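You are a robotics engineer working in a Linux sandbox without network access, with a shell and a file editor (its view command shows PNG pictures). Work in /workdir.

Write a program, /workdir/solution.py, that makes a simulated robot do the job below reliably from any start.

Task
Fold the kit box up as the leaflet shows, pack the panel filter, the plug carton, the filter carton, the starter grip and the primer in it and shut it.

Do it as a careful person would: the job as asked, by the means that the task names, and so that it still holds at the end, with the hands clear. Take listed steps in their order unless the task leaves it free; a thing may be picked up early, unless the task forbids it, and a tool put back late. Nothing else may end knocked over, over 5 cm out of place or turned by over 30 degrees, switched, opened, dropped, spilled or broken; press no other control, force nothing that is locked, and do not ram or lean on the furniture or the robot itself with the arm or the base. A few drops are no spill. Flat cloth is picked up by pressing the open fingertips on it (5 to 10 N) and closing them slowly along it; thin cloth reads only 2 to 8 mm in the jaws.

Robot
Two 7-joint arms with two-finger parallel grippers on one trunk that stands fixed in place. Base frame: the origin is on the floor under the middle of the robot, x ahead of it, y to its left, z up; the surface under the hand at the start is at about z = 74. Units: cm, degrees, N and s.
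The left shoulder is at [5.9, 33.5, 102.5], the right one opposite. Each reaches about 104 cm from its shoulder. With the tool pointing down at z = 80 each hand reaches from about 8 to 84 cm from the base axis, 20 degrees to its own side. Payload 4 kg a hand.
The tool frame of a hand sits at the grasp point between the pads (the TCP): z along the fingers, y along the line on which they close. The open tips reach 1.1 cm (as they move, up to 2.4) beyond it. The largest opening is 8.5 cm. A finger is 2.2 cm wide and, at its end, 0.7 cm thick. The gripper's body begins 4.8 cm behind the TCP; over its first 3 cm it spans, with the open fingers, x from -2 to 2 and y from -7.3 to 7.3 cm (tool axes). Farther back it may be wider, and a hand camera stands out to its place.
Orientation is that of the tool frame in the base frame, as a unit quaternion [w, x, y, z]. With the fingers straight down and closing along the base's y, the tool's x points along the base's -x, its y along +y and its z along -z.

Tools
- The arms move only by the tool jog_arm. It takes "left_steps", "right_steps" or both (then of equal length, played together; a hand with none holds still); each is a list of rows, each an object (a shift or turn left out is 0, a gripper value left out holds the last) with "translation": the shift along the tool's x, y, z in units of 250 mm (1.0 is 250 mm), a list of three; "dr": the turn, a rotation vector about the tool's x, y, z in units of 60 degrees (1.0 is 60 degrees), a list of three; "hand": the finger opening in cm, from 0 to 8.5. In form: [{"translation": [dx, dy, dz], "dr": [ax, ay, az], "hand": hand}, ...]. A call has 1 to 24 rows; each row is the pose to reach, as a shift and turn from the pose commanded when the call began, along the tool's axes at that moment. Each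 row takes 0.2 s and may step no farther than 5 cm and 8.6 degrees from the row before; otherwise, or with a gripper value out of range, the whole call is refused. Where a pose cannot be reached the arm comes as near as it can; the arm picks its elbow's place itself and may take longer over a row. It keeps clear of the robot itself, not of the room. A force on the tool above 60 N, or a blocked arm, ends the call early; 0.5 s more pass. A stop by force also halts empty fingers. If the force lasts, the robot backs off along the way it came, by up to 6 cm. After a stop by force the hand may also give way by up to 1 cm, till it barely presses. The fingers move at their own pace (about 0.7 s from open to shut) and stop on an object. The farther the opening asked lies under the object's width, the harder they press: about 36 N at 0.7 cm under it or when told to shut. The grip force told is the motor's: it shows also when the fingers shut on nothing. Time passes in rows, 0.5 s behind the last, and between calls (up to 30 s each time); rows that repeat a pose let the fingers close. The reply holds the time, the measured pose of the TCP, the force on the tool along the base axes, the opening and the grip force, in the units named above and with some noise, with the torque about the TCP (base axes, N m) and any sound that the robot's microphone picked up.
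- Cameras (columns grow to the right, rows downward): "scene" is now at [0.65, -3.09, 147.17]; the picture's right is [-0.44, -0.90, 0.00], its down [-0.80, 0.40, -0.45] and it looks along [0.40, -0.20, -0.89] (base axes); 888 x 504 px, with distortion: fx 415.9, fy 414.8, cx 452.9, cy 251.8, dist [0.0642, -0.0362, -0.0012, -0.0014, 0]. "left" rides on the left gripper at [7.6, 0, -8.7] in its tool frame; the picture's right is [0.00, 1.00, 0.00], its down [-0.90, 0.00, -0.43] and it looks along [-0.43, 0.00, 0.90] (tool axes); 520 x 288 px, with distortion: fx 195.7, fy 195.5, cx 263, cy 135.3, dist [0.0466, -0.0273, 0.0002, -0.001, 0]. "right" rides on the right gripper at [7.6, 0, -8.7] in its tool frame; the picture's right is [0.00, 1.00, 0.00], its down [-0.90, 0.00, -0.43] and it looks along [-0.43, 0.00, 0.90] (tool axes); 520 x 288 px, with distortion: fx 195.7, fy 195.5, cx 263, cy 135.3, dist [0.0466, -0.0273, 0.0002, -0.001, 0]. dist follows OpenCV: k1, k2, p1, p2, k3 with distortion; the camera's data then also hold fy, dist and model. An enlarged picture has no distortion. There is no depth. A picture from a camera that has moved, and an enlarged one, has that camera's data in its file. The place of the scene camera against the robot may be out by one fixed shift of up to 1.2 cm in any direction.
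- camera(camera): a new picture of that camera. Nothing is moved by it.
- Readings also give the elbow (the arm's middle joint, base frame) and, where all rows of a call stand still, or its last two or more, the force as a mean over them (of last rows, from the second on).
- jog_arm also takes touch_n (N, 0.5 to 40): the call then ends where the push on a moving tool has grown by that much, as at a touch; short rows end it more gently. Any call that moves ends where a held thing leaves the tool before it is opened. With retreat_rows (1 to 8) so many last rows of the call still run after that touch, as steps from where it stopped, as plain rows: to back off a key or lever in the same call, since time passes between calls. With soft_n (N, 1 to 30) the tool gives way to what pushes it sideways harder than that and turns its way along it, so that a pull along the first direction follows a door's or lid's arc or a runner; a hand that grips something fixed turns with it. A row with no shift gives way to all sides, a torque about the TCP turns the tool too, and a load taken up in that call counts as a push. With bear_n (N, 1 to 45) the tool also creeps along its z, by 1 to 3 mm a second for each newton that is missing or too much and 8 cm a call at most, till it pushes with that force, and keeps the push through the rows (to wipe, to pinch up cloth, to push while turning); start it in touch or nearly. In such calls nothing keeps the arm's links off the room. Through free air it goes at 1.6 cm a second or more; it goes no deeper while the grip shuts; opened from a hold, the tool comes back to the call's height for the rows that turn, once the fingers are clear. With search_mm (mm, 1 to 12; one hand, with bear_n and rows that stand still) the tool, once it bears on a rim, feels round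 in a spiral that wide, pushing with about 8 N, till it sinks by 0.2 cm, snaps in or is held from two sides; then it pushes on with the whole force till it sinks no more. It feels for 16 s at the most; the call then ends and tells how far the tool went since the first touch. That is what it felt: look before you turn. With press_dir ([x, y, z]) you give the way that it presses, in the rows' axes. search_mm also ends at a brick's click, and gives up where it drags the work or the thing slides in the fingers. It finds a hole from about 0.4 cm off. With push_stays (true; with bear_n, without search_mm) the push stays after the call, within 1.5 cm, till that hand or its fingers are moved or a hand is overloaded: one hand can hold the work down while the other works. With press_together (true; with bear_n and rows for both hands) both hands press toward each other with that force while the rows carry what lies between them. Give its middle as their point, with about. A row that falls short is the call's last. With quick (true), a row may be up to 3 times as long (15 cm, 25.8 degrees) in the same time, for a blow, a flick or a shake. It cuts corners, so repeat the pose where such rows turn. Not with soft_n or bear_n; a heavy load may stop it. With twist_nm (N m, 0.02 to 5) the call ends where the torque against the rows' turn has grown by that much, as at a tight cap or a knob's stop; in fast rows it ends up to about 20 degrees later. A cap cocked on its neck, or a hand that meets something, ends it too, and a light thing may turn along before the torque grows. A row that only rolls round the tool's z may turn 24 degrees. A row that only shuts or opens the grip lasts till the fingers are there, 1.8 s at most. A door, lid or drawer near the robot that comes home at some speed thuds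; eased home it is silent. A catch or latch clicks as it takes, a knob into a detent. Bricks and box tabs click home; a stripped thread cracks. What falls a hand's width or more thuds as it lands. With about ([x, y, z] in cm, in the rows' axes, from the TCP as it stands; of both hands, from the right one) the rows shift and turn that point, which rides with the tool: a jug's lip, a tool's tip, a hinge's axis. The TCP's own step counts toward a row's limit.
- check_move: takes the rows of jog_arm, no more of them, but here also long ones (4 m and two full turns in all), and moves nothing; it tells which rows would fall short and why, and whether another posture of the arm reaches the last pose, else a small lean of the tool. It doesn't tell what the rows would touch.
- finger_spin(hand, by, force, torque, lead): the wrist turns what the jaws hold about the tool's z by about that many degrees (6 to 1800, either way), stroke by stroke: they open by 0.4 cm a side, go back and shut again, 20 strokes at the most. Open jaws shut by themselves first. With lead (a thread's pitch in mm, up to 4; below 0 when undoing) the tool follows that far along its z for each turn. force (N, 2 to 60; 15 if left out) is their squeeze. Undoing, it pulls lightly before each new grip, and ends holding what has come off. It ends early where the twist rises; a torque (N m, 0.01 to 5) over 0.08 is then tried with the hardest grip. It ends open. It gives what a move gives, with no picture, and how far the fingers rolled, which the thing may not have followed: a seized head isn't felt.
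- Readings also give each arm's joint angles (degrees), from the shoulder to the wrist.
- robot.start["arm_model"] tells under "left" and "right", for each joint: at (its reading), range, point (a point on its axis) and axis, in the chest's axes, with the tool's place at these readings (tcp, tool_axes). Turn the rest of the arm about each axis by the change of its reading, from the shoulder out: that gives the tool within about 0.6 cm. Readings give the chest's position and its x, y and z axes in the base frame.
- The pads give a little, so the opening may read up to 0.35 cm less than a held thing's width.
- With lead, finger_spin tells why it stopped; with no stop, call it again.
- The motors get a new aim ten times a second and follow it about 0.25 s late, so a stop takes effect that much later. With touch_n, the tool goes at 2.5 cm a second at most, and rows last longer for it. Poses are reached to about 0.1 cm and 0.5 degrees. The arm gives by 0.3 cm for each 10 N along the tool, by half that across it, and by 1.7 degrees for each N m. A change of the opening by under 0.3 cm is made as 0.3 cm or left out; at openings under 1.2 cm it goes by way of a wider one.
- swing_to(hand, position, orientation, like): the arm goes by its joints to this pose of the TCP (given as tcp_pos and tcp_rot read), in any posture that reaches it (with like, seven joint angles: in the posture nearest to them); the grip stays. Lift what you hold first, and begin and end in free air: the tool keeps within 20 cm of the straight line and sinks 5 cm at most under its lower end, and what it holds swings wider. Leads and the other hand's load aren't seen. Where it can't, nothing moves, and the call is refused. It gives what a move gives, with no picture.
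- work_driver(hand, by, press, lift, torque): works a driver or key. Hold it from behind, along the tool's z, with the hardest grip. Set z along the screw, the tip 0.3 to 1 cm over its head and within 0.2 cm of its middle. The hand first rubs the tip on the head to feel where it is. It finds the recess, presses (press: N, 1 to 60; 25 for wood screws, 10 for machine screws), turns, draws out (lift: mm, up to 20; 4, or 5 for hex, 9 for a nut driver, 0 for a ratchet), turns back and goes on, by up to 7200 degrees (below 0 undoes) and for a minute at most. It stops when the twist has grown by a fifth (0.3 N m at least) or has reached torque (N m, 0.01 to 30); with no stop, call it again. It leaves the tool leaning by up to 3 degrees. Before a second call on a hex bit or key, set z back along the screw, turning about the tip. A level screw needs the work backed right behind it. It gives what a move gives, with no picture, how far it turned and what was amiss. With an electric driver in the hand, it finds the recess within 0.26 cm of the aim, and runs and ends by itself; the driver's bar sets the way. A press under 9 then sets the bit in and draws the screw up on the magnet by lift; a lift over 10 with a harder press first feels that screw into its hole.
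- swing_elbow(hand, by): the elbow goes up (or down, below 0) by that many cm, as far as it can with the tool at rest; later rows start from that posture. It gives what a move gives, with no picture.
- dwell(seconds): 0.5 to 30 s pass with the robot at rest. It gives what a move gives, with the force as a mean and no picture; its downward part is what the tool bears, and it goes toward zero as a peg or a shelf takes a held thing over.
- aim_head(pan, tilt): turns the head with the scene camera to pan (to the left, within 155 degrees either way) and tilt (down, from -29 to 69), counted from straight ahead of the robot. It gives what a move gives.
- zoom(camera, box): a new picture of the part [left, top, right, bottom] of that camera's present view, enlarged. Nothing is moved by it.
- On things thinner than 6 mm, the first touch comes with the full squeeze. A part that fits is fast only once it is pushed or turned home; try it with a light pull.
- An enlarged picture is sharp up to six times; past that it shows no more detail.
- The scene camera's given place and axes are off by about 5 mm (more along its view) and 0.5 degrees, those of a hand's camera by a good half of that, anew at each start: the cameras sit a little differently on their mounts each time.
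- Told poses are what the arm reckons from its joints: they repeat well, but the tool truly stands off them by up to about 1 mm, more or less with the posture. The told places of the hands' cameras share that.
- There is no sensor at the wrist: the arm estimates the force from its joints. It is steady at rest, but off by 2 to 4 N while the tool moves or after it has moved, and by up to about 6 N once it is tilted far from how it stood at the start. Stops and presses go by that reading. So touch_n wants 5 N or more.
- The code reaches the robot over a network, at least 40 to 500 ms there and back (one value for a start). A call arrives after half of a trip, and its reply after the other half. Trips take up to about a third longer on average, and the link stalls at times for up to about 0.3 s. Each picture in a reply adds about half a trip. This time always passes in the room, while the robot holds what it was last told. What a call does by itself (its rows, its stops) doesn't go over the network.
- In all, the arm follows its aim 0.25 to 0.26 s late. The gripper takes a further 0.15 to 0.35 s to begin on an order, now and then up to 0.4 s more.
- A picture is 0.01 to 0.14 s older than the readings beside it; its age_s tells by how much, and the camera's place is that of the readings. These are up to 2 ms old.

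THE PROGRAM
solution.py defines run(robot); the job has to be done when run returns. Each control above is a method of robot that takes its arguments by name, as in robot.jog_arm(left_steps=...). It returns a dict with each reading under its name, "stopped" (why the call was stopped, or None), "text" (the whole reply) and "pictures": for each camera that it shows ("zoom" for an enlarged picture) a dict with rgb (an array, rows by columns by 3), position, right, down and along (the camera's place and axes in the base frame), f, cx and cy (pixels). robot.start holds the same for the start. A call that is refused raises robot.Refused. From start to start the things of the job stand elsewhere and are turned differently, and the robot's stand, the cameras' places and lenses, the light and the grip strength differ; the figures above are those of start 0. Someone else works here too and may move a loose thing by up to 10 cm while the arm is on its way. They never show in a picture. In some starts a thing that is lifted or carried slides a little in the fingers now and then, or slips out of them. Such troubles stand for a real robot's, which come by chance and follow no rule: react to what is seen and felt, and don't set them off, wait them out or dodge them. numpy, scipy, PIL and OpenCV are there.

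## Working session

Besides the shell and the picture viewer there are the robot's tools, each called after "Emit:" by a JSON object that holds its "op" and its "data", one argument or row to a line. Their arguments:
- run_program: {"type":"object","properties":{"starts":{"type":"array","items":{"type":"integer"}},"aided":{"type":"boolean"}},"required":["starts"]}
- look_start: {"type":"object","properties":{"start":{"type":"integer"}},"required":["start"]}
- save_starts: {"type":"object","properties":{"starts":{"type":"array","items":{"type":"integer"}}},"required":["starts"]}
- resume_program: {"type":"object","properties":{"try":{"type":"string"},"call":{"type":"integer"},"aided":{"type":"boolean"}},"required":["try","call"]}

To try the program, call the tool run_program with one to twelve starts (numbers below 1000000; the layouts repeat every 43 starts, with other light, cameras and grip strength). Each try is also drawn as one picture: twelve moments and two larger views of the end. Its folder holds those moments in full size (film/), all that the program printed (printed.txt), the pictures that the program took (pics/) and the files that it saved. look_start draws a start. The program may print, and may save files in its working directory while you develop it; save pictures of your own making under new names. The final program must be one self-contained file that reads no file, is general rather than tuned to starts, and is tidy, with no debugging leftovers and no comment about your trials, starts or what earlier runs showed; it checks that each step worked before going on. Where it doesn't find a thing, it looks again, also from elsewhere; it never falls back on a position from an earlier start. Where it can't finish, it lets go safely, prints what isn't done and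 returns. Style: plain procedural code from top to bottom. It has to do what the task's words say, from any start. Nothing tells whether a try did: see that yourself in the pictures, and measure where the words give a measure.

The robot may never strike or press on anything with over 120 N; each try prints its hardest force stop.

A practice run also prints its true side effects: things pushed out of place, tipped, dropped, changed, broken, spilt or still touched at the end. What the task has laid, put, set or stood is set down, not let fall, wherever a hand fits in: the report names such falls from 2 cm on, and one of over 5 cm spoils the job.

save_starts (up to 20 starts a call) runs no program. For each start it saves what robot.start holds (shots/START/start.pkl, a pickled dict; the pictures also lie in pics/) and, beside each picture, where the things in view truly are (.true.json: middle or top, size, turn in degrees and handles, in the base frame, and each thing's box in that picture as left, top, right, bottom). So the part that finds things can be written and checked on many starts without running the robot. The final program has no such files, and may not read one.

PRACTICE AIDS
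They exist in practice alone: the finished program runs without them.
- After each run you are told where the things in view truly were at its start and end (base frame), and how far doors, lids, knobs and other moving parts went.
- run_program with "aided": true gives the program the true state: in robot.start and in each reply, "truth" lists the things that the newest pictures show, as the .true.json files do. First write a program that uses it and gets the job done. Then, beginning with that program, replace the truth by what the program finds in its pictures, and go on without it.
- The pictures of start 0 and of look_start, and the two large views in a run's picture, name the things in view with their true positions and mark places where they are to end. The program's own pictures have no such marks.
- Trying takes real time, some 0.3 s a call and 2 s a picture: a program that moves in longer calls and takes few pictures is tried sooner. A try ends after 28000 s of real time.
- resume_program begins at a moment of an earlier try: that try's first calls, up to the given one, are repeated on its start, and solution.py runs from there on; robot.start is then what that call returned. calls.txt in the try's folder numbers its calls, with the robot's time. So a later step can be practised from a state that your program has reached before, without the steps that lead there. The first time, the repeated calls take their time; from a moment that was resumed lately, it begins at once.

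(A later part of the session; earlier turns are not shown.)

View /workdir/runs/080_start103/film.png

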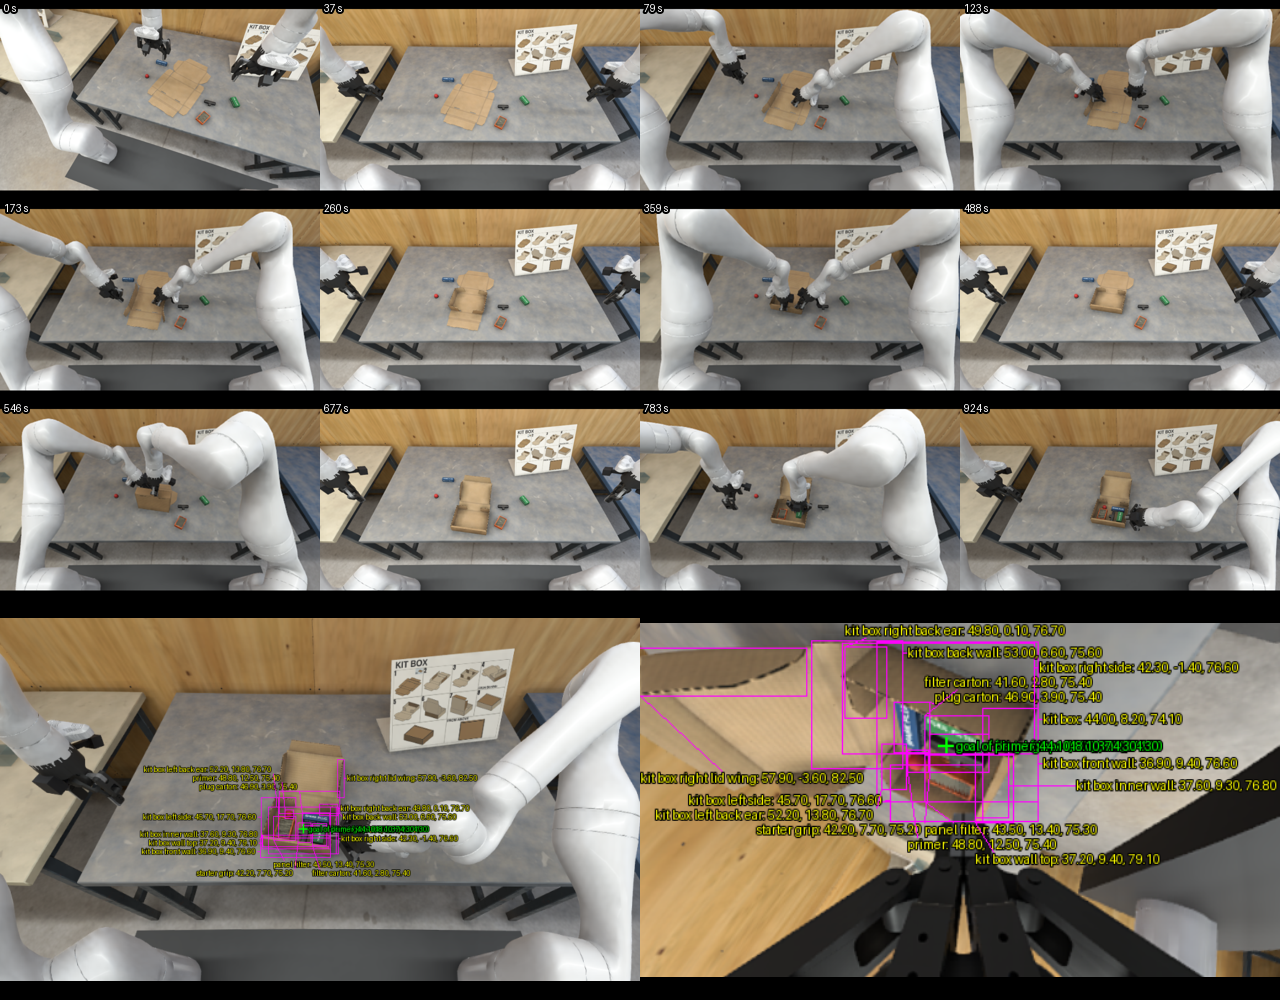

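```bash
cd /workdir && wc -l dev/f*.py && cat dev/f1_head.py
```

```text
  200 dev/f1_head.py
  318 dev/f2_vis.py
  202 dev/f3_parts.py
  182 dev/f4_move.py
  282 dev/f5_pack.py
  598 dev/f6_job.py
 1782 total
"""Fold the kit box, pack the five parts in it and shut it.

A model of the blank's panels is fitted to the pictures, both to find the box and to see how far each
fold stands; the parts are found by colour and shape. One hand pins the card down while the other
folds. The steps are listed at the end: each checks its result and is tried again if that fails.

Lengths are in cm, angles in degrees and forces in N. The box frame has its origin on the table
under the middle of the box's floor, X to the right, Y towards the lid and Z up.
"""
import re
from functools import partial
from itertools import product

import cv2
import numpy as np
from scipy.ndimage import binary_fill_holes, map_coordinates, maximum_filter1d
from scipy.optimize import least_squares
from scipy.spatial import cKDTree
from scipy.spatial.distance import cdist
from scipy.spatial.transform import Rotation

TABLE = 74.0
CARD = 0.3
SIDE = {'left': -1, 'right': 1}
OTHER = {'left': 'right', 'right': 'left'}
USUAL_JOINTS = [-65, 25, -40, 100, 15, 60, 65]


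def mirrored(half):
    return half + [(-x, y) for x, y in half[::-1]]


# Panel: (parent, a point on its crease, the crease's direction, its outline in the flat blank).
PANELS = {
    'floor': (None, (0, 0), (1, 0), mirrored([(9.65, -7.17), (9.65, 7.15)])),
    'front wall': ('floor', (0, -7.17), (-1, 0), mirrored([(9.75, -7.17), (9.75, -12.09)])),
    'wall top': ('front wall', (0, -12.09), (-1, 0), mirrored([(9.35, -12.09), (9.35, -12.73)])),
    'inner wall': ('wall top', (0, -12.73), (-1, 0), mirrored(
        [(3.5, -17.45), (3.7, -17.8), (6.8, -17.8), (7.0, -17.45), (9.05, -17.45), (9.35, -12.73)])),
    'back wall': ('floor', (0, 7.15), (1, 0), mirrored([(9.62, 7.15), (9.62, 12.05)])),
    'lid': ('back wall', (0, 12.05), (1, 0), mirrored([(9.18, 12.05), (9.18, 25.31)])),
    'flap': ('lid', (0, 25.31), (1, 0), mirrored([(8.65, 25.31), (7.55, 29.45)])),
}
RIGHT_PANELS = {
    'side': ('floor', (9.65, 0), (0, -1), [(9.65, -6.82), (14.55, -6.82), (14.55, 6.82), (9.65, 6.82)]),
    'front ear': ('side', (0, -6.82), (-1, 0),
                  [(9.95, -6.82), (14.35, -6.82), (14.35, -10.75), (13.35, -12.75), (9.95, -12.75)]),
    'back ear': ('side', (0, 6.82), (1, 0),
                 [(9.95, 6.82), (14.35, 6.82), (14.35, 10.45), (13.35, 12.45), (9.95, 12.45)]),
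    'wing': ('lid', (9.18, 0), (0, -1), [(9.18, 12.65), (10.2, 12.8), (11.3, 13.7), (12.4, 15.2),
                                         (13.3, 17.1), (13.3, 23.1), (9.18, 24.7)]),
}
PANELS.update({
    f'{hand} {name}': (f'{hand} side' if parent == 'side' else parent, (s * px, py), (ax, s * ay),
                       [(s * x, y) for x, y in outline])
    for hand, s in SIDE.items()
    for name, (parent, (px, py), (ax, ay), outline) in RIGHT_PANELS.items()})

# Part: its length, width and height as it lies.
PARTS = {'panel filter': (7.0, 4.8, 2.0), 'plug carton': (8.0, 2.2, 2.2), 'filter carton': (6.2, 3.0, 2.2),
         'starter grip': (6.8, 3.2, 1.8), 'primer': (2.8, 2.8, 2.2)}

# Part: where it goes in the box (X, Y, direction of its length), in the order of packing.
SLOTS = {'panel filter': (-5.0, -1.5, 90), 'plug carton': (3.6, 3.6, 0), 'filter carton': (5.8, -1.6, 90),
         'starter grip': (0.85, -1.5, 90), 'primer': (-5.0, 3.9, 90)}

# What each stage of the work needs round the box; all but 'front' also count mirrored.
#   spots:  rectangles (X, X, Y, Y) on the table that the fingers need free
#   wrists: the places that the wrists of the leading and of the helping hand must reach
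#   balls:  room (X, Y, Z, radius) that the hands take up, to be kept off the leaflet
#   front:  (Y, least distance from the table's edge, least distance ahead of the robot)
STAGES = {
    'first side': {'spots': [(14, 16.3, -1.2, 1.2)],
                   'wrists': ([(12, 0, 34.5)], [(20, 0, 29)]),
                   'balls': [(0, 0, 10, 10)],
                   'front': (-17.8, 0, 0)},
    'walls': {'spots': [(14, 16.5, -1.2, 1.2), (0, 1.2, -19.4, -17)],
              'wrists': ([(9, 13, 34.5), (0, -26.2, 32)], [(9, 13, 34.5)]),
              'balls': [(17, 9, 14, 12), (24, 0, 30, 13)],
              'front': (-17.8, 0, 34)},
    'lid': {'spots': [(13, 15.3, 18.8, 21.2), (0, 2.7, 29, 31.4), (0, 12, -10, 7)],
            'wrists': ([(14.5, 20, 38), (1.5, 30.5, 38)], [(14.5, 20, 38)]),
            'balls': [(13, 22, 12, 12), (20, 20, 30, 8), (24, -6, 26, 12)],
            'front': (-7.3, -2, 33)},
    'shutting': {'spots': [(0, 12, -10, 7), (0, 11, 7, 25)],
                 'wrists': ([(14, 26.5, 47)], [(28.6, -17, 28)]),
                 'balls': [(8, 26, 28, 12), (24, -8, 24, 13)],
                 'front': (-7.3, 4, 36)},
}

# What is known so far: the robot's last readings, the commanded poses, the cameras' mount errors,
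# the table's colour in each camera, the box's pose and folds, and the places of the other things.
known = {}


# ---------------------------------------------------------------- geometry

def unit(v):
    v = np.asarray(v, float)
    return v / np.linalg.norm(v, axis=-1, keepdims=True)


def between(start, goal, t):
    return np.asarray(start) + t * (np.asarray(goal) - start)


def cos(a):
    return np.cos(np.radians(a))


def sin(a):
    return np.sin(np.radians(a))


def rot(axis, angle):
    return Rotation.from_rotvec(unit(axis) * angle, degrees=True).as_matrix()


def frame(position, axes=np.eye(3)):
    pose = np.eye(4)
    pose[:3, :3], pose[:3, 3] = axes, position
    return pose


def raised(pose, by):
    return frame(pose[:3, 3] + [0, 0, by], pose[:3, :3])


def carry(pose, points):
    return np.asarray(points, float) @ pose[:3, :3].T + pose[:3, 3]


def on_table(place):
    """The frame of a place (x, y, yaw) on the table."""
    return frame([place[0], place[1], TABLE], rot([0, 0, 1], place[2]))


def crease(name, angle):
    """The turn of a panel about its crease."""
    _, point, direction, _ = PANELS[name]
    point, turn = np.array([*point, CARD / 2]), rot([*direction, 0], angle)
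    return frame(point - turn @ point, turn)


def panel_frames(place, folds):
    """Where each panel of the flat blank goes; with 'tipped' the tray is raised instead of the lid."""
    frames = {None: on_table(place)}
    if folds.get('tipped'):
        frames[None] = frames[None] @ crease('back wall', -folds['back wall'])
    for name, (parent, *_) in PANELS.items():
        frames[name] = frames[parent] @ crease(name, folds[name]) if folds.get(name) else frames[parent]
    return frames


def around(outline, step):
    """Points along a closed outline, and the outline's direction at each."""
    corners = np.array(outline, float)
    points, directions = [], []
    for a, b in zip(corners, np.roll(corners, -1, 0)):
        count = max(1, round(np.linalg.norm(b - a) / step))
        points += [a + (b - a) * (i + 0.5) / count for i in range(count)]
        directions += [unit(b - a)] * count
    return np.array(points), np.array(directions)


def at_height(points, z):
    return np.column_stack([points, np.full(len(points), z)])


RIMS = {name: around(panel[3], 0.6) for name, panel in PANELS.items()}


def balls_along(a, b, radius):
    centres = np.linspace(a, b, 2 + int(2 * np.linalg.norm(np.subtract(a, b)) / radius))
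    return at_height(centres, radius)


def reach(width):
    """How far the fingertips stand beyond the TCP at this opening."""
    return np.sqrt(5.715 ** 2 - (width / 2 - 0.5) ** 2) - 3.315


def finger_balls(width):
    """Balls (x, y, z, radius; tool frame) that stand for the fingers and their links."""
    h, end = width / 2, reach(width)
    chains = [((h + 0.65, end - 0.6), (h + 0.65, end - 4.2), 0.5, 0.65),
              ((h + 0.8, end - 4.5), (h + 2.5, end - 5.2), 1.1, 0.7), ((h + 2.3, end - 5.3), (4.9, -6.8), 0.5, 1.2)]
    return np.vstack([balls_along((p * x, q * a[0], a[1]), (p * x, q * b[0], b[1]), radius)
                      for a, b, x, radius in chains for p in (-1, 1) for q in (-1, 1)])


# The gripper's body, the wrist and the camera, likewise.
HAND_BALLS = np.vstack([balls_along((0, -2, -7), (0, 2, -7), 2.3),
                        balls_along((0, 0, -11.5), (0, 0, -31), 4.6),
                        balls_along((7.8, 0, -10.2), (5, 0, -13), 2.5),
                        balls_along((5, -2.5, -16), (5, 2.5, -16), 2.7)])


def shoulder(hand):
    return np.array([5.9, -33.5 * SIDE[hand], 102.5])
```

```bash
cd /workdir && cat dev/f4_move.py
```

```text
# ---------------------------------------------------------------- moving the hands

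def lean(right=0.0, back=0.0, camera=(0, 1, 0)):
    """Tool axes that point down and by these angles towards +X and +Y, with the camera on the given side."""
    z = unit([sin(right) / cos(right), sin(back) / cos(back), -1])
    x = unit(camera - z * (z @ camera))
    return np.column_stack([x, np.cross(z, x), z])


def tip(point, axes, width=0.0, place=None):
    """The TCP's pose that puts the fingertips at a point of the box frame (or of another place's frame)."""
    return on_table(known['box'] if place is None else place) @ frame(point - axes[:, 2] * reach(width), axes)


def rows_between(starts, goals, step, turn):
    """Poses from the starts to the goals, equally many for each hand and none too far from the last."""
    shifts = {hand: goals[hand][:3, 3] - starts[hand][:3, 3] for hand in goals}
    turns = {hand: Rotation.from_matrix(starts[hand][:3, :3].T @ goals[hand][:3, :3]).as_rotvec() for hand in goals}
    count = max(int(np.ceil(max(np.linalg.norm(shifts[hand]) / step, np.degrees(np.linalg.norm(turns[hand])) / turn,
                                0.5) - 1e-6)) for hand in goals)
    return [{hand: frame(starts[hand][:3, 3] + shifts[hand] * t,
                         starts[hand][:3, :3] @ Rotation.from_rotvec(turns[hand] * t).as_matrix()) for hand in goals}
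            for t in np.arange(1, count + 1) / count]


def jog_row(start, pose, width):
    change = np.linalg.inv(start) @ pose
    row = {'translation': (change[:3, 3] / 25).tolist(),
           'dr': (Rotation.from_matrix(change[:3, :3]).as_rotvec(degrees=True) / 60).tolist()}
    return row if width is None else {**row, 'hand': float(width)}


def move_both(paths, step=3.0, turn=8.0, hold=0, **options):
    """Move hands along their paths, lists of poses or of (pose, opening), and stay at the end for hold rows.

    Tells whether a touch or the loss of a carried part ended the move.
    """
    aims = known['aims']
    rows, last = [], dict(aims)
    for i in range(max(len(path) for path in paths.values())):
        stops = {hand: path[min(i, len(path) - 1)] for hand, path in paths.items()}
        stops = {hand: stop if isinstance(stop, tuple) else (stop, None) for hand, stop in stops.items()}
        goals = {hand: stop[0] for hand, stop in stops.items()}
        rows += [{hand: (row[hand], stops[hand][1]) for hand in row} for row in rows_between(last, goals, step, turn)]
        last = goals
    rows += rows[-1:] * hold
    for first in range(0, len(rows), 24):
        batch = rows[first:first + 24]
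        steps = {hand + '_steps': [jog_row(aims[hand], *row[hand]) for row in batch] for hand in paths}
        reply = note(known['robot'].jog_arm(**steps, **options))
        aims.update({hand: batch[-1][hand][0] for hand in paths})
        if reply['stopped'] or 'out of reach' in reply['text']:
            resting = {hand: [aims[hand]] for hand in SIDE
                       if reply['stopped'] and hand not in paths and hand not in known['holding']}
            aims.update({hand: measured(hand) for hand in (*paths, *resting)})
            lost = re.search(r'row (\d+).*left the tool', reply['text'])
            if lost and not known['carried']:
                # Only card has slid off a finger: the other hand presses again, and the move goes on.
                if resting:
                    move_both(resting, step=0.6, hold=1)
                rest = rows[min(first + int(lost[1]), len(rows) - 1):]
                return move_both({hand: [row[hand] for row in rest] for hand in paths}, step, turn, **options)
            if lost or (reply['stopped'] and 'touch_n' in options):
                return True
            raise RuntimeError(reply['stopped'] or 'a pose is out of reach')
    return False


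def move(hand, path, **options):
    return move_both({hand: path}, **options)


def grip(hand, width, hold=1):
    move(hand, [(known['aims'][hand], width)], hold=hold)


def heading(hand, axes):
    """The camera's side in the base frame: 0 towards the robot, 90 inward, 180 away, 270 outward."""
    x = axes[:, 0] - axes[2, 0] / (axes[2, 2] - 1) * (axes[:, 2] - [0, 0, 1])
    return (SIDE[hand] * (180 - np.degrees(np.arctan2(x[1], x[0]))) + 35) % 360 - 35


def headed(hand, angle, z=(0, 0, -1)):
    """Tool axes along z with the camera at this heading."""
    z = unit(z)
    x = np.array([-cos(angle), SIDE[hand] * sin(angle), 0])
    x = x - (x @ z) / (1 - z[2]) * (z - [0, 0, 1])
    return np.column_stack([x, np.cross(z, x), z])


def clearance(things, pose, width):
    """How far a hand in this pose keeps off a tree of points."""
    balls = np.vstack([finger_balls(width), HAND_BALLS])
    return (things.query(carry(pose, balls[:, :3]), distance_upper_bound=12)[0] - balls[:, 3]).min()


def off_leaflet(poses):
    """The first of these poses in which a hand keeps well off the leaflet, else the one that keeps farthest off."""
    leaflet = cKDTree(known['leaflet'])
    return max(poses, key=lambda pose: min(6, clearance(leaflet, pose, 8.5)))


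def headroom(pose, things):
    """How far a hand in this pose has to rise to pass over these points."""
    balls = np.vstack([finger_balls(0), finger_balls(8.5), HAND_BALLS])
    centres, radii = carry(pose, balls[:, :3]), balls[:, 3:] + 1.5
    below = cdist(centres[:, :2], things[:, :2]) < radii
    return np.max(below * (things[:, 2] + radii - centres[:, 2:]), initial=0)


def flight(hand, goal, height=9):
    """A path up to at least this height above the table, across and over the box, and down to the goal.

    The hand turns the way that does not wind the wrist up, at the end that is farther from the leaflet.
    """
    start = known['aims'][hand]
    ends = np.array([[*pose[:2, 3], max(pose[2, 3], TABLE + height)] for pose in (start, goal)])
    first, last = (heading(hand, pose[:3, :3]) for pose in (start, goal))
    room = cKDTree(known['leaflet']).query(ends)[0]
    turning = [0, 1] if room.min() > 18 else [0.5, 1] if room[0] < room[1] else [0, 0.5]
    count = max(2, int(np.linalg.norm(ends[1] - ends[0]) / 4) + 1, int(abs(last - first) / 7.5) + 1)
    path = []
    for t in np.arange(count + 1) / count:
        u = np.interp(t, turning, [0, 1])
        axes = headed(hand, between(first, last, u), between(start[:3, 2], goal[:3, 2], u))
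        path.append(frame(between(*ends, t), axes))
    things = box_points()[::2] if 'box' in known else np.zeros((0, 3))
    rises = maximum_filter1d([headroom(pose, things) for pose in path], 3)
    return [raised(pose, rise) for pose, rise in zip(path, rises)] + [goal]


def travel(hand, goal, width=None, height=9, hold=1):
    """Take a hand through free air to a pose; later moves are reckoned from where it has truly come to rest."""
    path = flight(hand, goal, height)
    move(hand, path[:1] + [(pose, width) for pose in path[1:]], step=4.5, hold=hold)
    known['aims'][hand] = measured(hand)


def beside_box(hand):
    axes = headed(hand, np.clip(heading(hand, known['aims'][hand][:3, :3]), 90, 250))
    place = carry(on_table(known['box']), [SIDE[hand] * 24, -6, 18])
    return off_leaflet([frame(place - [nearer, 0, 0], axes) for nearer in range(0, 21, 4)])


def beside_table(hand):
    axes = headed(hand, np.clip(heading(hand, known['aims'][hand][:3, :3]), 90, 180))
    return off_leaflet([frame([x, -53 * SIDE[hand], TABLE + 21], axes) for x in (41, 37, 33)])


def unwind(hand):
    """Swing an arm beside the table into its usual posture: elbow up and a little out, wrist mid-way."""
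    pose = frame([38, -53 * SIDE[hand], TABLE + 26], headed(hand, 135))
    x, y, z, w = Rotation.from_matrix(pose[:3, :3]).as_quat()
    note(known['robot'].swing_to(hand=hand, position=pose[:3, 3].tolist(), orientation=[w, x, y, z], like=USUAL_JOINTS))
    known['aims'][hand] = measured(hand)


def park(*hands, where=beside_box):
    """Lift these hands off the work and take them out of the way and out of the picture."""
    move_both({hand: flight(hand, where(hand), 11) for hand in hands}, step=4.5, hold=1)
    for hand in hands:
        known['aims'][hand] = measured(hand)
        known['holding'].discard(hand)


def stow(*hands):
    """Park these hands beside the table, and bring an arm that has got twisted back to its usual posture."""
    park(*hands, where=beside_table)
    for hand in hands:
        joints = known['reading'][hand + '_joint angles']
        if abs(joints[2] - USUAL_JOINTS[2]) > 35 or abs(joints[4]) > 60 or joints[5] < 15:
            unwind(hand)


def lower(hand, goal):
    """Go down the last stretch to a pose that should be free; stop and rise again if it is not."""
    start = known['aims'][hand]
    if move(hand, [goal], step=0.5, hold=1, touch_n=9):
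        move(hand, [start])
        raise RuntimeError('something is in the way of the %s hand' % hand)
```

```bash
cd /workdir && cat dev/f5_pack.py
```

```text
# ---------------------------------------------------------------- handling the parts

def spot_parts(hand, names):
    """Note the places of those of the parts that this hand's camera shows whole. Gives their names."""
    picture = look(hand)
    places = {name: find_part(picture, name) for name in names}
    seen = {name: place for name, place in places.items() if place is not None}
    known['parts'].update(seen)
    return list(seen)


def look_for_parts(names):
    """Find these parts with the scene camera, turning the head and then asking the hands' cameras if need be."""
    stow(*SIDE)
    missing = list(names)
    for pan in (0, 30, -30):
        if pan:
            note(known['robot'].aim_head(pan=known['pan'] + pan, tilt=60))
        picture = look('scene')
        for name in list(missing):
            place = find_part(picture, name)
            if place is not None:
                known['parts'][name] = place
                missing.remove(name)
        if not missing:
            break
    if pan:
        note(known['robot'].aim_head(pan=known['pan'], tilt=55))
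        look('scene')
    for hand, x, y in ((hand, x, y) for hand in SIDE for x, y in ((known['box'][0], known['box'][1] - 7 * SIDE[hand]),
                                                                   (52, -22 * SIDE[hand]))):
        if missing:
            travel(hand, frame([x, y, TABLE + 22], headed(hand, 270)), 8.5, height=22)
            missing = [name for name in missing if name not in spot_parts(hand, missing)]
            stow(hand)
    if missing:
        known['lost'].update({name: known['parts'].get(name, known['box']) for name in missing})
        raise RuntimeError('not found: ' + ', '.join(missing))


def obstacles(but):
    return cKDTree(np.vstack([box_points(), known['leaflet']]
                             + [part_points(name) for name in known['parts'] if name != but]))


def wrist_strain(hand, wrist):
    """By how much a place of the wrist lies too far from the shoulder, too near it or too far across the chest."""
    distance = np.linalg.norm(wrist - shoulder(hand))
    across = SIDE[hand] * wrist[1] - max(0.0, wrist[0] - 26)
    return max(0.0, distance - 71.7, 26.5 - distance, across / 2)


def strain(hand, pose):
    """By how much a pose lies outside what the arm reaches with ease."""
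    wrist = carry(pose, [0, 0, -31])
    x, y, _ = wrist - shoulder(hand)
    last_joint = 183 - SIDE[hand] * np.degrees(np.arctan2(y, x)) - heading(hand, pose[:3, :3])
    return max(wrist_strain(hand, wrist), (abs(last_joint) - 145) / 5)


def plan_grasp(name, lengthwise=False):
    """The best way to take a part from above: (hand, pose, its width there, opening), or None if it is hemmed in."""
    place = known['parts'][name]
    things = obstacles(name)
    turns = range(0, 360, 30 if name == 'primer' else 90 if lengthwise else 180)
    shifts = (0,) if name in ('primer', 'starter grip') else (0, 1, -1, 2, -2)
    choices = []
    for turn, shift, pitch, slack in product(turns, shifts, (0, 15, -15), (1.8, 0.8)):
        width = 2.3 if name == 'primer' and name not in known['lost'] else PARTS[name][turn % 180 == 0]
        height = floor_under(place) + (0.55 if name == 'primer' else 0.7) + 1.1 * abs(sin(pitch))
        axes = rot([0, 0, 1], turn) @ lean(pitch, 0, (1, 0, 0))
        pose = tip([shift * (turn % 180 == 0), 0, height], axes, width, place)
        wide = min(8.5, width + slack)
        room = np.array([clearance(things, raised(pose, up), gap) - spare
                         for up, gap, spare in ((0, width, 0), (0, wide, 0), (3, wide, 0.3), (7, wide, 0.3))])
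        for hand in SIDE:
            side = heading(hand, pose[:3, :3])
            if room.min() > 0.25 * known['bumps'].count(name) - 0.05 and side < 300:
                cost = (2 * np.maximum(0, 0.6 - room).sum() + 0.4 * abs(shift) + abs(pitch) / 12 + (slack < 1)
                        + 0.2 * width + max(0, abs(side - 135) - 90) / 50 + 0.02 * SIDE[hand] * place[1]
                        + 2 * max(strain(hand, pose), strain(hand, raised(pose, 8))))
                choices.append((cost, hand, pose, width, wide))
    return min(choices, key=lambda choice: choice[0])[1:] if choices else None


def in_hand(hand, name, held):
    """Whether the hand's camera shows the part between the fingers."""
    picture = look(hand)
    shape = np.vstack([carry(measured(hand) @ held, piece) for piece in part_pieces(name)])
    mask = np.zeros(picture['light'].shape, np.uint8)
    cv2.fillPoly(mask, [cv2.convexHull(np.round(project(picture, shape)).astype(np.int32))], 1)
    return part_masks(picture, name)[0][mask > 0].mean() > 0.12 and squeeze(hand) > 2


def way_out(name):
    """The shift along the table, or along the box's floor, that gives a part the most room."""
    place, things = known['parts'][name], obstacles(name).data
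    rims, outline = cKDTree(things[np.abs(things[:, 2] - TABLE - 3) < 2.4, :2]), part_points(name)[:, :2]

    def room(shift):
        gaps = [np.minimum(rims.query(outline + t * shift[:2])[0], 2.5) for t in (0.3, 0.6, 1)]
        return sum(gap.min() + 0.3 * gap.mean() for gap in gaps) - 0.1 * np.linalg.norm(shift)

    shifts = [far * np.array([cos(a), sin(a), 0]) for far in (1.5, 3, 4.5, 6) for a in range(0, 360, 15)]
    return max((shift for shift in shifts if (floor_under(place + shift) > 0) == (floor_under(place) > 0)
                and place[0] + shift[0] > min(place[0], known['edge'] + 6)), key=room)


def flap_hand():
    """The hand that reaches the far end of the lid more easily. The other one reaches the front wall."""
    far_end = carry(on_table(known['box']), [0, 30, 0])
    return min(SIDE, key=lambda hand: np.linalg.norm(far_end - shoulder(hand)))


def steady_tray(hand):
    """Keep the tray from sliding: closed fingers, leaning well aside, press on the front wall's top."""
    s = SIDE[hand]

    def at(z):
        return tip([6.5 * s, -7, z], lean(-45 * s, 24, (s, 0, 0)))

    travel(hand, at(10), 0)
    locate_box()
    move(hand, [at(10), at(6.8)], hold=1)
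    move(hand, [at(4.9)], step=0.5, hold=2)


def drag(name):
    """Press closed fingers on a part that is hemmed in, and draw it to where it has more room."""
    place, shift, things = known['parts'][name], way_out(name), obstacles(name)
    top = carry(on_table(place), [0, 0.7 * (name == 'starter grip'), floor_under(place) + PARTS[name][2]])
    ways = [(hand, frame(top + [0, 0, reach(0)], headed(hand, side)))
            for hand in ([flap_hand()] if floor_under(place) else SIDE) for side in range(105, 256, 15)]
    hand, pose = min(ways, key=lambda way: strain(*way) - 0.1 * SIDE[way[0]] * in_box(place)[0]
                     - min(1, clearance(things, way[1], 0)))
    stow(OTHER[hand])
    if floor_under(place):
        stow(hand)
        steady_tray(OTHER[hand])
    travel(hand, raised(pose, 5), 0, hold=3)
    idle = force(hand)[2]
    if move(hand, [raised(pose, TABLE + 1.2 - top[2])], step=0.4, hold=1, touch_n=6):
        start = known['aims'][hand]
        end = frame(start[:3, 3] + shift, start[:3, :3])
        move(hand, [start] * 4 + [end], step=0.4, hold=2, bear_n=float(max(idle + 6, 3)))
        known['aims'][hand] = measured(hand)
        known['parts'][name] = place + shift
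    move(hand, [raised(known['aims'][hand], 6), (raised(known['aims'][hand], 10), 8.5)], step=1.5, hold=3)
    seen = spot_parts(hand, [name])
    stow(*SIDE)
    locate_box()
    if not seen:
        look_for_parts([name])


def pick(name, lengthwise=False):
    """Take a part and lift it a little. Gives the hand and the part's frame in the tool's."""
    hovering = None
    for _ in range(7):
        plan = plan_grasp(name, lengthwise)
        if plan is None:
            (set_aside if plan_grasp(name, lengthwise=True) else drag)(name)
            hovering = None
            continue
        hand, pose, width, wide = plan
        above = raised(pose, 8)
        if hovering == hand and np.linalg.norm(known['aims'][hand][:3, 3] - above[:3, 3]) < 2.5:
            break
        if hovering == OTHER[hand] or np.linalg.norm(known['aims'][OTHER[hand]][:2, 3] - pose[:2, 3]) < 30:
            stow(OTHER[hand])
        travel(hand, above, 8.5, hold=1)
        hovering = hand
        if name not in spot_parts(hand, [other for other in PARTS if other not in known['packed']]):
            look_for_parts([name])
            hovering = None
    else:
        raise RuntimeError('the fingers do not get round the ' + name)
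    travel(hand, above, wide, hold=2)
    move(hand, [raised(pose, 4.8)])
    if move(hand, [pose], step=0.5, hold=1, touch_n=9):
        known['bumps'].append(name)
        raise RuntimeError('the fingers meet something beside the ' + name)
    for under in np.arange(0.25, min(width - 1, 3), 0.3):
        grip(hand, width - under, hold=2)
        if squeeze(hand) >= 5:
            break
    if opening(hand) > width + 0.5:
        raise RuntimeError('more than the %s is between the fingers' % name)
    place = known['parts'].pop(name)
    yaw = np.degrees(np.arctan2(pose[1, 0], pose[0, 0])) if name == 'primer' else place[2]
    held = np.linalg.inv(pose) @ raised(on_table([*place[:2], yaw]), floor_under(place))
    known['carried'] = (hand, name, held)
    move(hand, [raised(pose, 2.9)], step=1, hold=1)
    if not in_hand(hand, name, held):
        raise RuntimeError('the %s is not in the hand' % name)
    return hand, held


def carry_to(hand, name, held, pose):
    """Carry a part to above this pose: low over the table, round the raised lid and just over the walls."""
    box = on_table(known['box'])
    start = known['aims'][hand]
    x, y, _ = carry(np.linalg.inv(box), start[:3, 3])
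    path = []
    if y > 8 and floor_under(pose[:3, 3]):
        path = [frame(carry(box, [np.sign(x) * max(abs(x), 20), back, 0]), start[:3, :3]) for back in (y, 5)]
    known['aims'][hand] = path[-1] if path else start
    path = [start] + path + flight(hand, pose, 0)[:-1]
    known['aims'][hand] = start
    over = -(start[:3, :3] @ held[:3, 3])[2]
    walls = 6.1 if known['folds'].get('left side') else 2.9
    for i, stop in enumerate(path):
        outside = np.linalg.norm(np.maximum(np.abs(in_box(stop[:3, 3])[:2]) - [9.8, 7.3], 0))
        path[i] = frame([*stop[:2, 3], TABLE + over + np.interp(outside, [7, 11], [walls, 2.9])], stop[:3, :3])
    if move(hand, path, hold=1) or squeeze(hand) < 2:
        raise RuntimeError('the %s slipped out of the hand' % name)


def put(hand, name, held, place):
    """Set the held part down at a place (or half a turn round) and take the hand up off it."""
    poses = [raised(on_table(place + [0, 0, turn]), floor_under(place)) @ np.linalg.inv(held) for turn in (0, 180)]
    things = obstacles(name)
    pose = min(poses, key=lambda pose: abs(heading(hand, pose[:3, :3]) - 150) / 100 + strain(hand, pose)
               - 3 * min(0.2, clearance(things, pose, opening(hand) + 0.5)))
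    carry_to(hand, name, held, pose)
    move(hand, [raised(pose, 3)], step=1.5, hold=1)
    move(hand, [raised(pose, -0.1)], step=0.4, hold=1, touch_n=7)
    if squeeze(hand) < 2:
        raise RuntimeError('the %s slipped out of the hand' % name)
    if floor_under(place) and measured(hand)[2, 3] > pose[2, 3] + 1.4:
        raise RuntimeError('the %s rests on something' % name)
    grip(hand, min(8.5, opening(hand) + 0.7), hold=2)
    known['carried'] = None
    known['parts'][name] = place
    move(hand, [raised(pose, 3), raised(pose, 7), (raised(pose, 11), 8.5)], step=1.5, hold=3)


def free_place(name, near, taken):
    """The nearest place on the bare table that leaves room round a part."""
    things = cKDTree(np.vstack([taken, box_points()[:, :2], known['leaflet'][:, :2]]
                               + [part_points(other)[:, :2] for other in known['parts'] if other != name]))
    places = np.array([(x, y) for x in np.arange(max(known['edge'] + 8, 34), 66, 2) for y in np.arange(-44, 45, 2)])
    costs = np.linalg.norm(places - near[:2], axis=1) + 10 * np.maximum(0, 9 - things.query(places)[0])
    costs += [100 * (floor_under([*place, 0]) > 0) for place in places]
    return np.append(places[costs.argmin()], near[2])


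def set_aside(name, taken=np.zeros((0, 2))):
    """Lay a part on a free place of the table, off the spots that are taken."""
    place = free_place(name, known['parts'][name], taken)
    hand, held = pick(name, lengthwise=True)
    put(hand, name, held, place)
    spot_parts(hand, [name])
    stow(hand)


def well_packed(name):
    """Whether a part lies near its slot and clear of where the wings and the flap go in.

    One that has fallen may lie on its side, and is then seen less exactly.
    """
    x, y, _ = carry(np.linalg.inv(on_table(known['box'])), part_points(name)).T
    off = np.linalg.norm(known['parts'][name][:2] - slot_of(name)[:2])
    return max(off - 1.2, np.abs(x).max() - 8.4, -5.5 - y.min(), y.max() - 5.7) < 0.6 * (name in known['lost'])


def pack(name):
    """Lay a part in its slot and see that it lies there."""
    locate_box()
    if name not in known['parts']:
        look_for_parts([name])
    hand, held = pick(name)
    locate_box()
    put(hand, name, held, slot_of(name))
    if name not in spot_parts(hand, [name]):
        del known['parts'][name]
    park(hand)
    if name not in known['parts'] or not well_packed(name):
        raise RuntimeError('the %s does not lie in its place' % name)
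    known['packed'].append(name)
```

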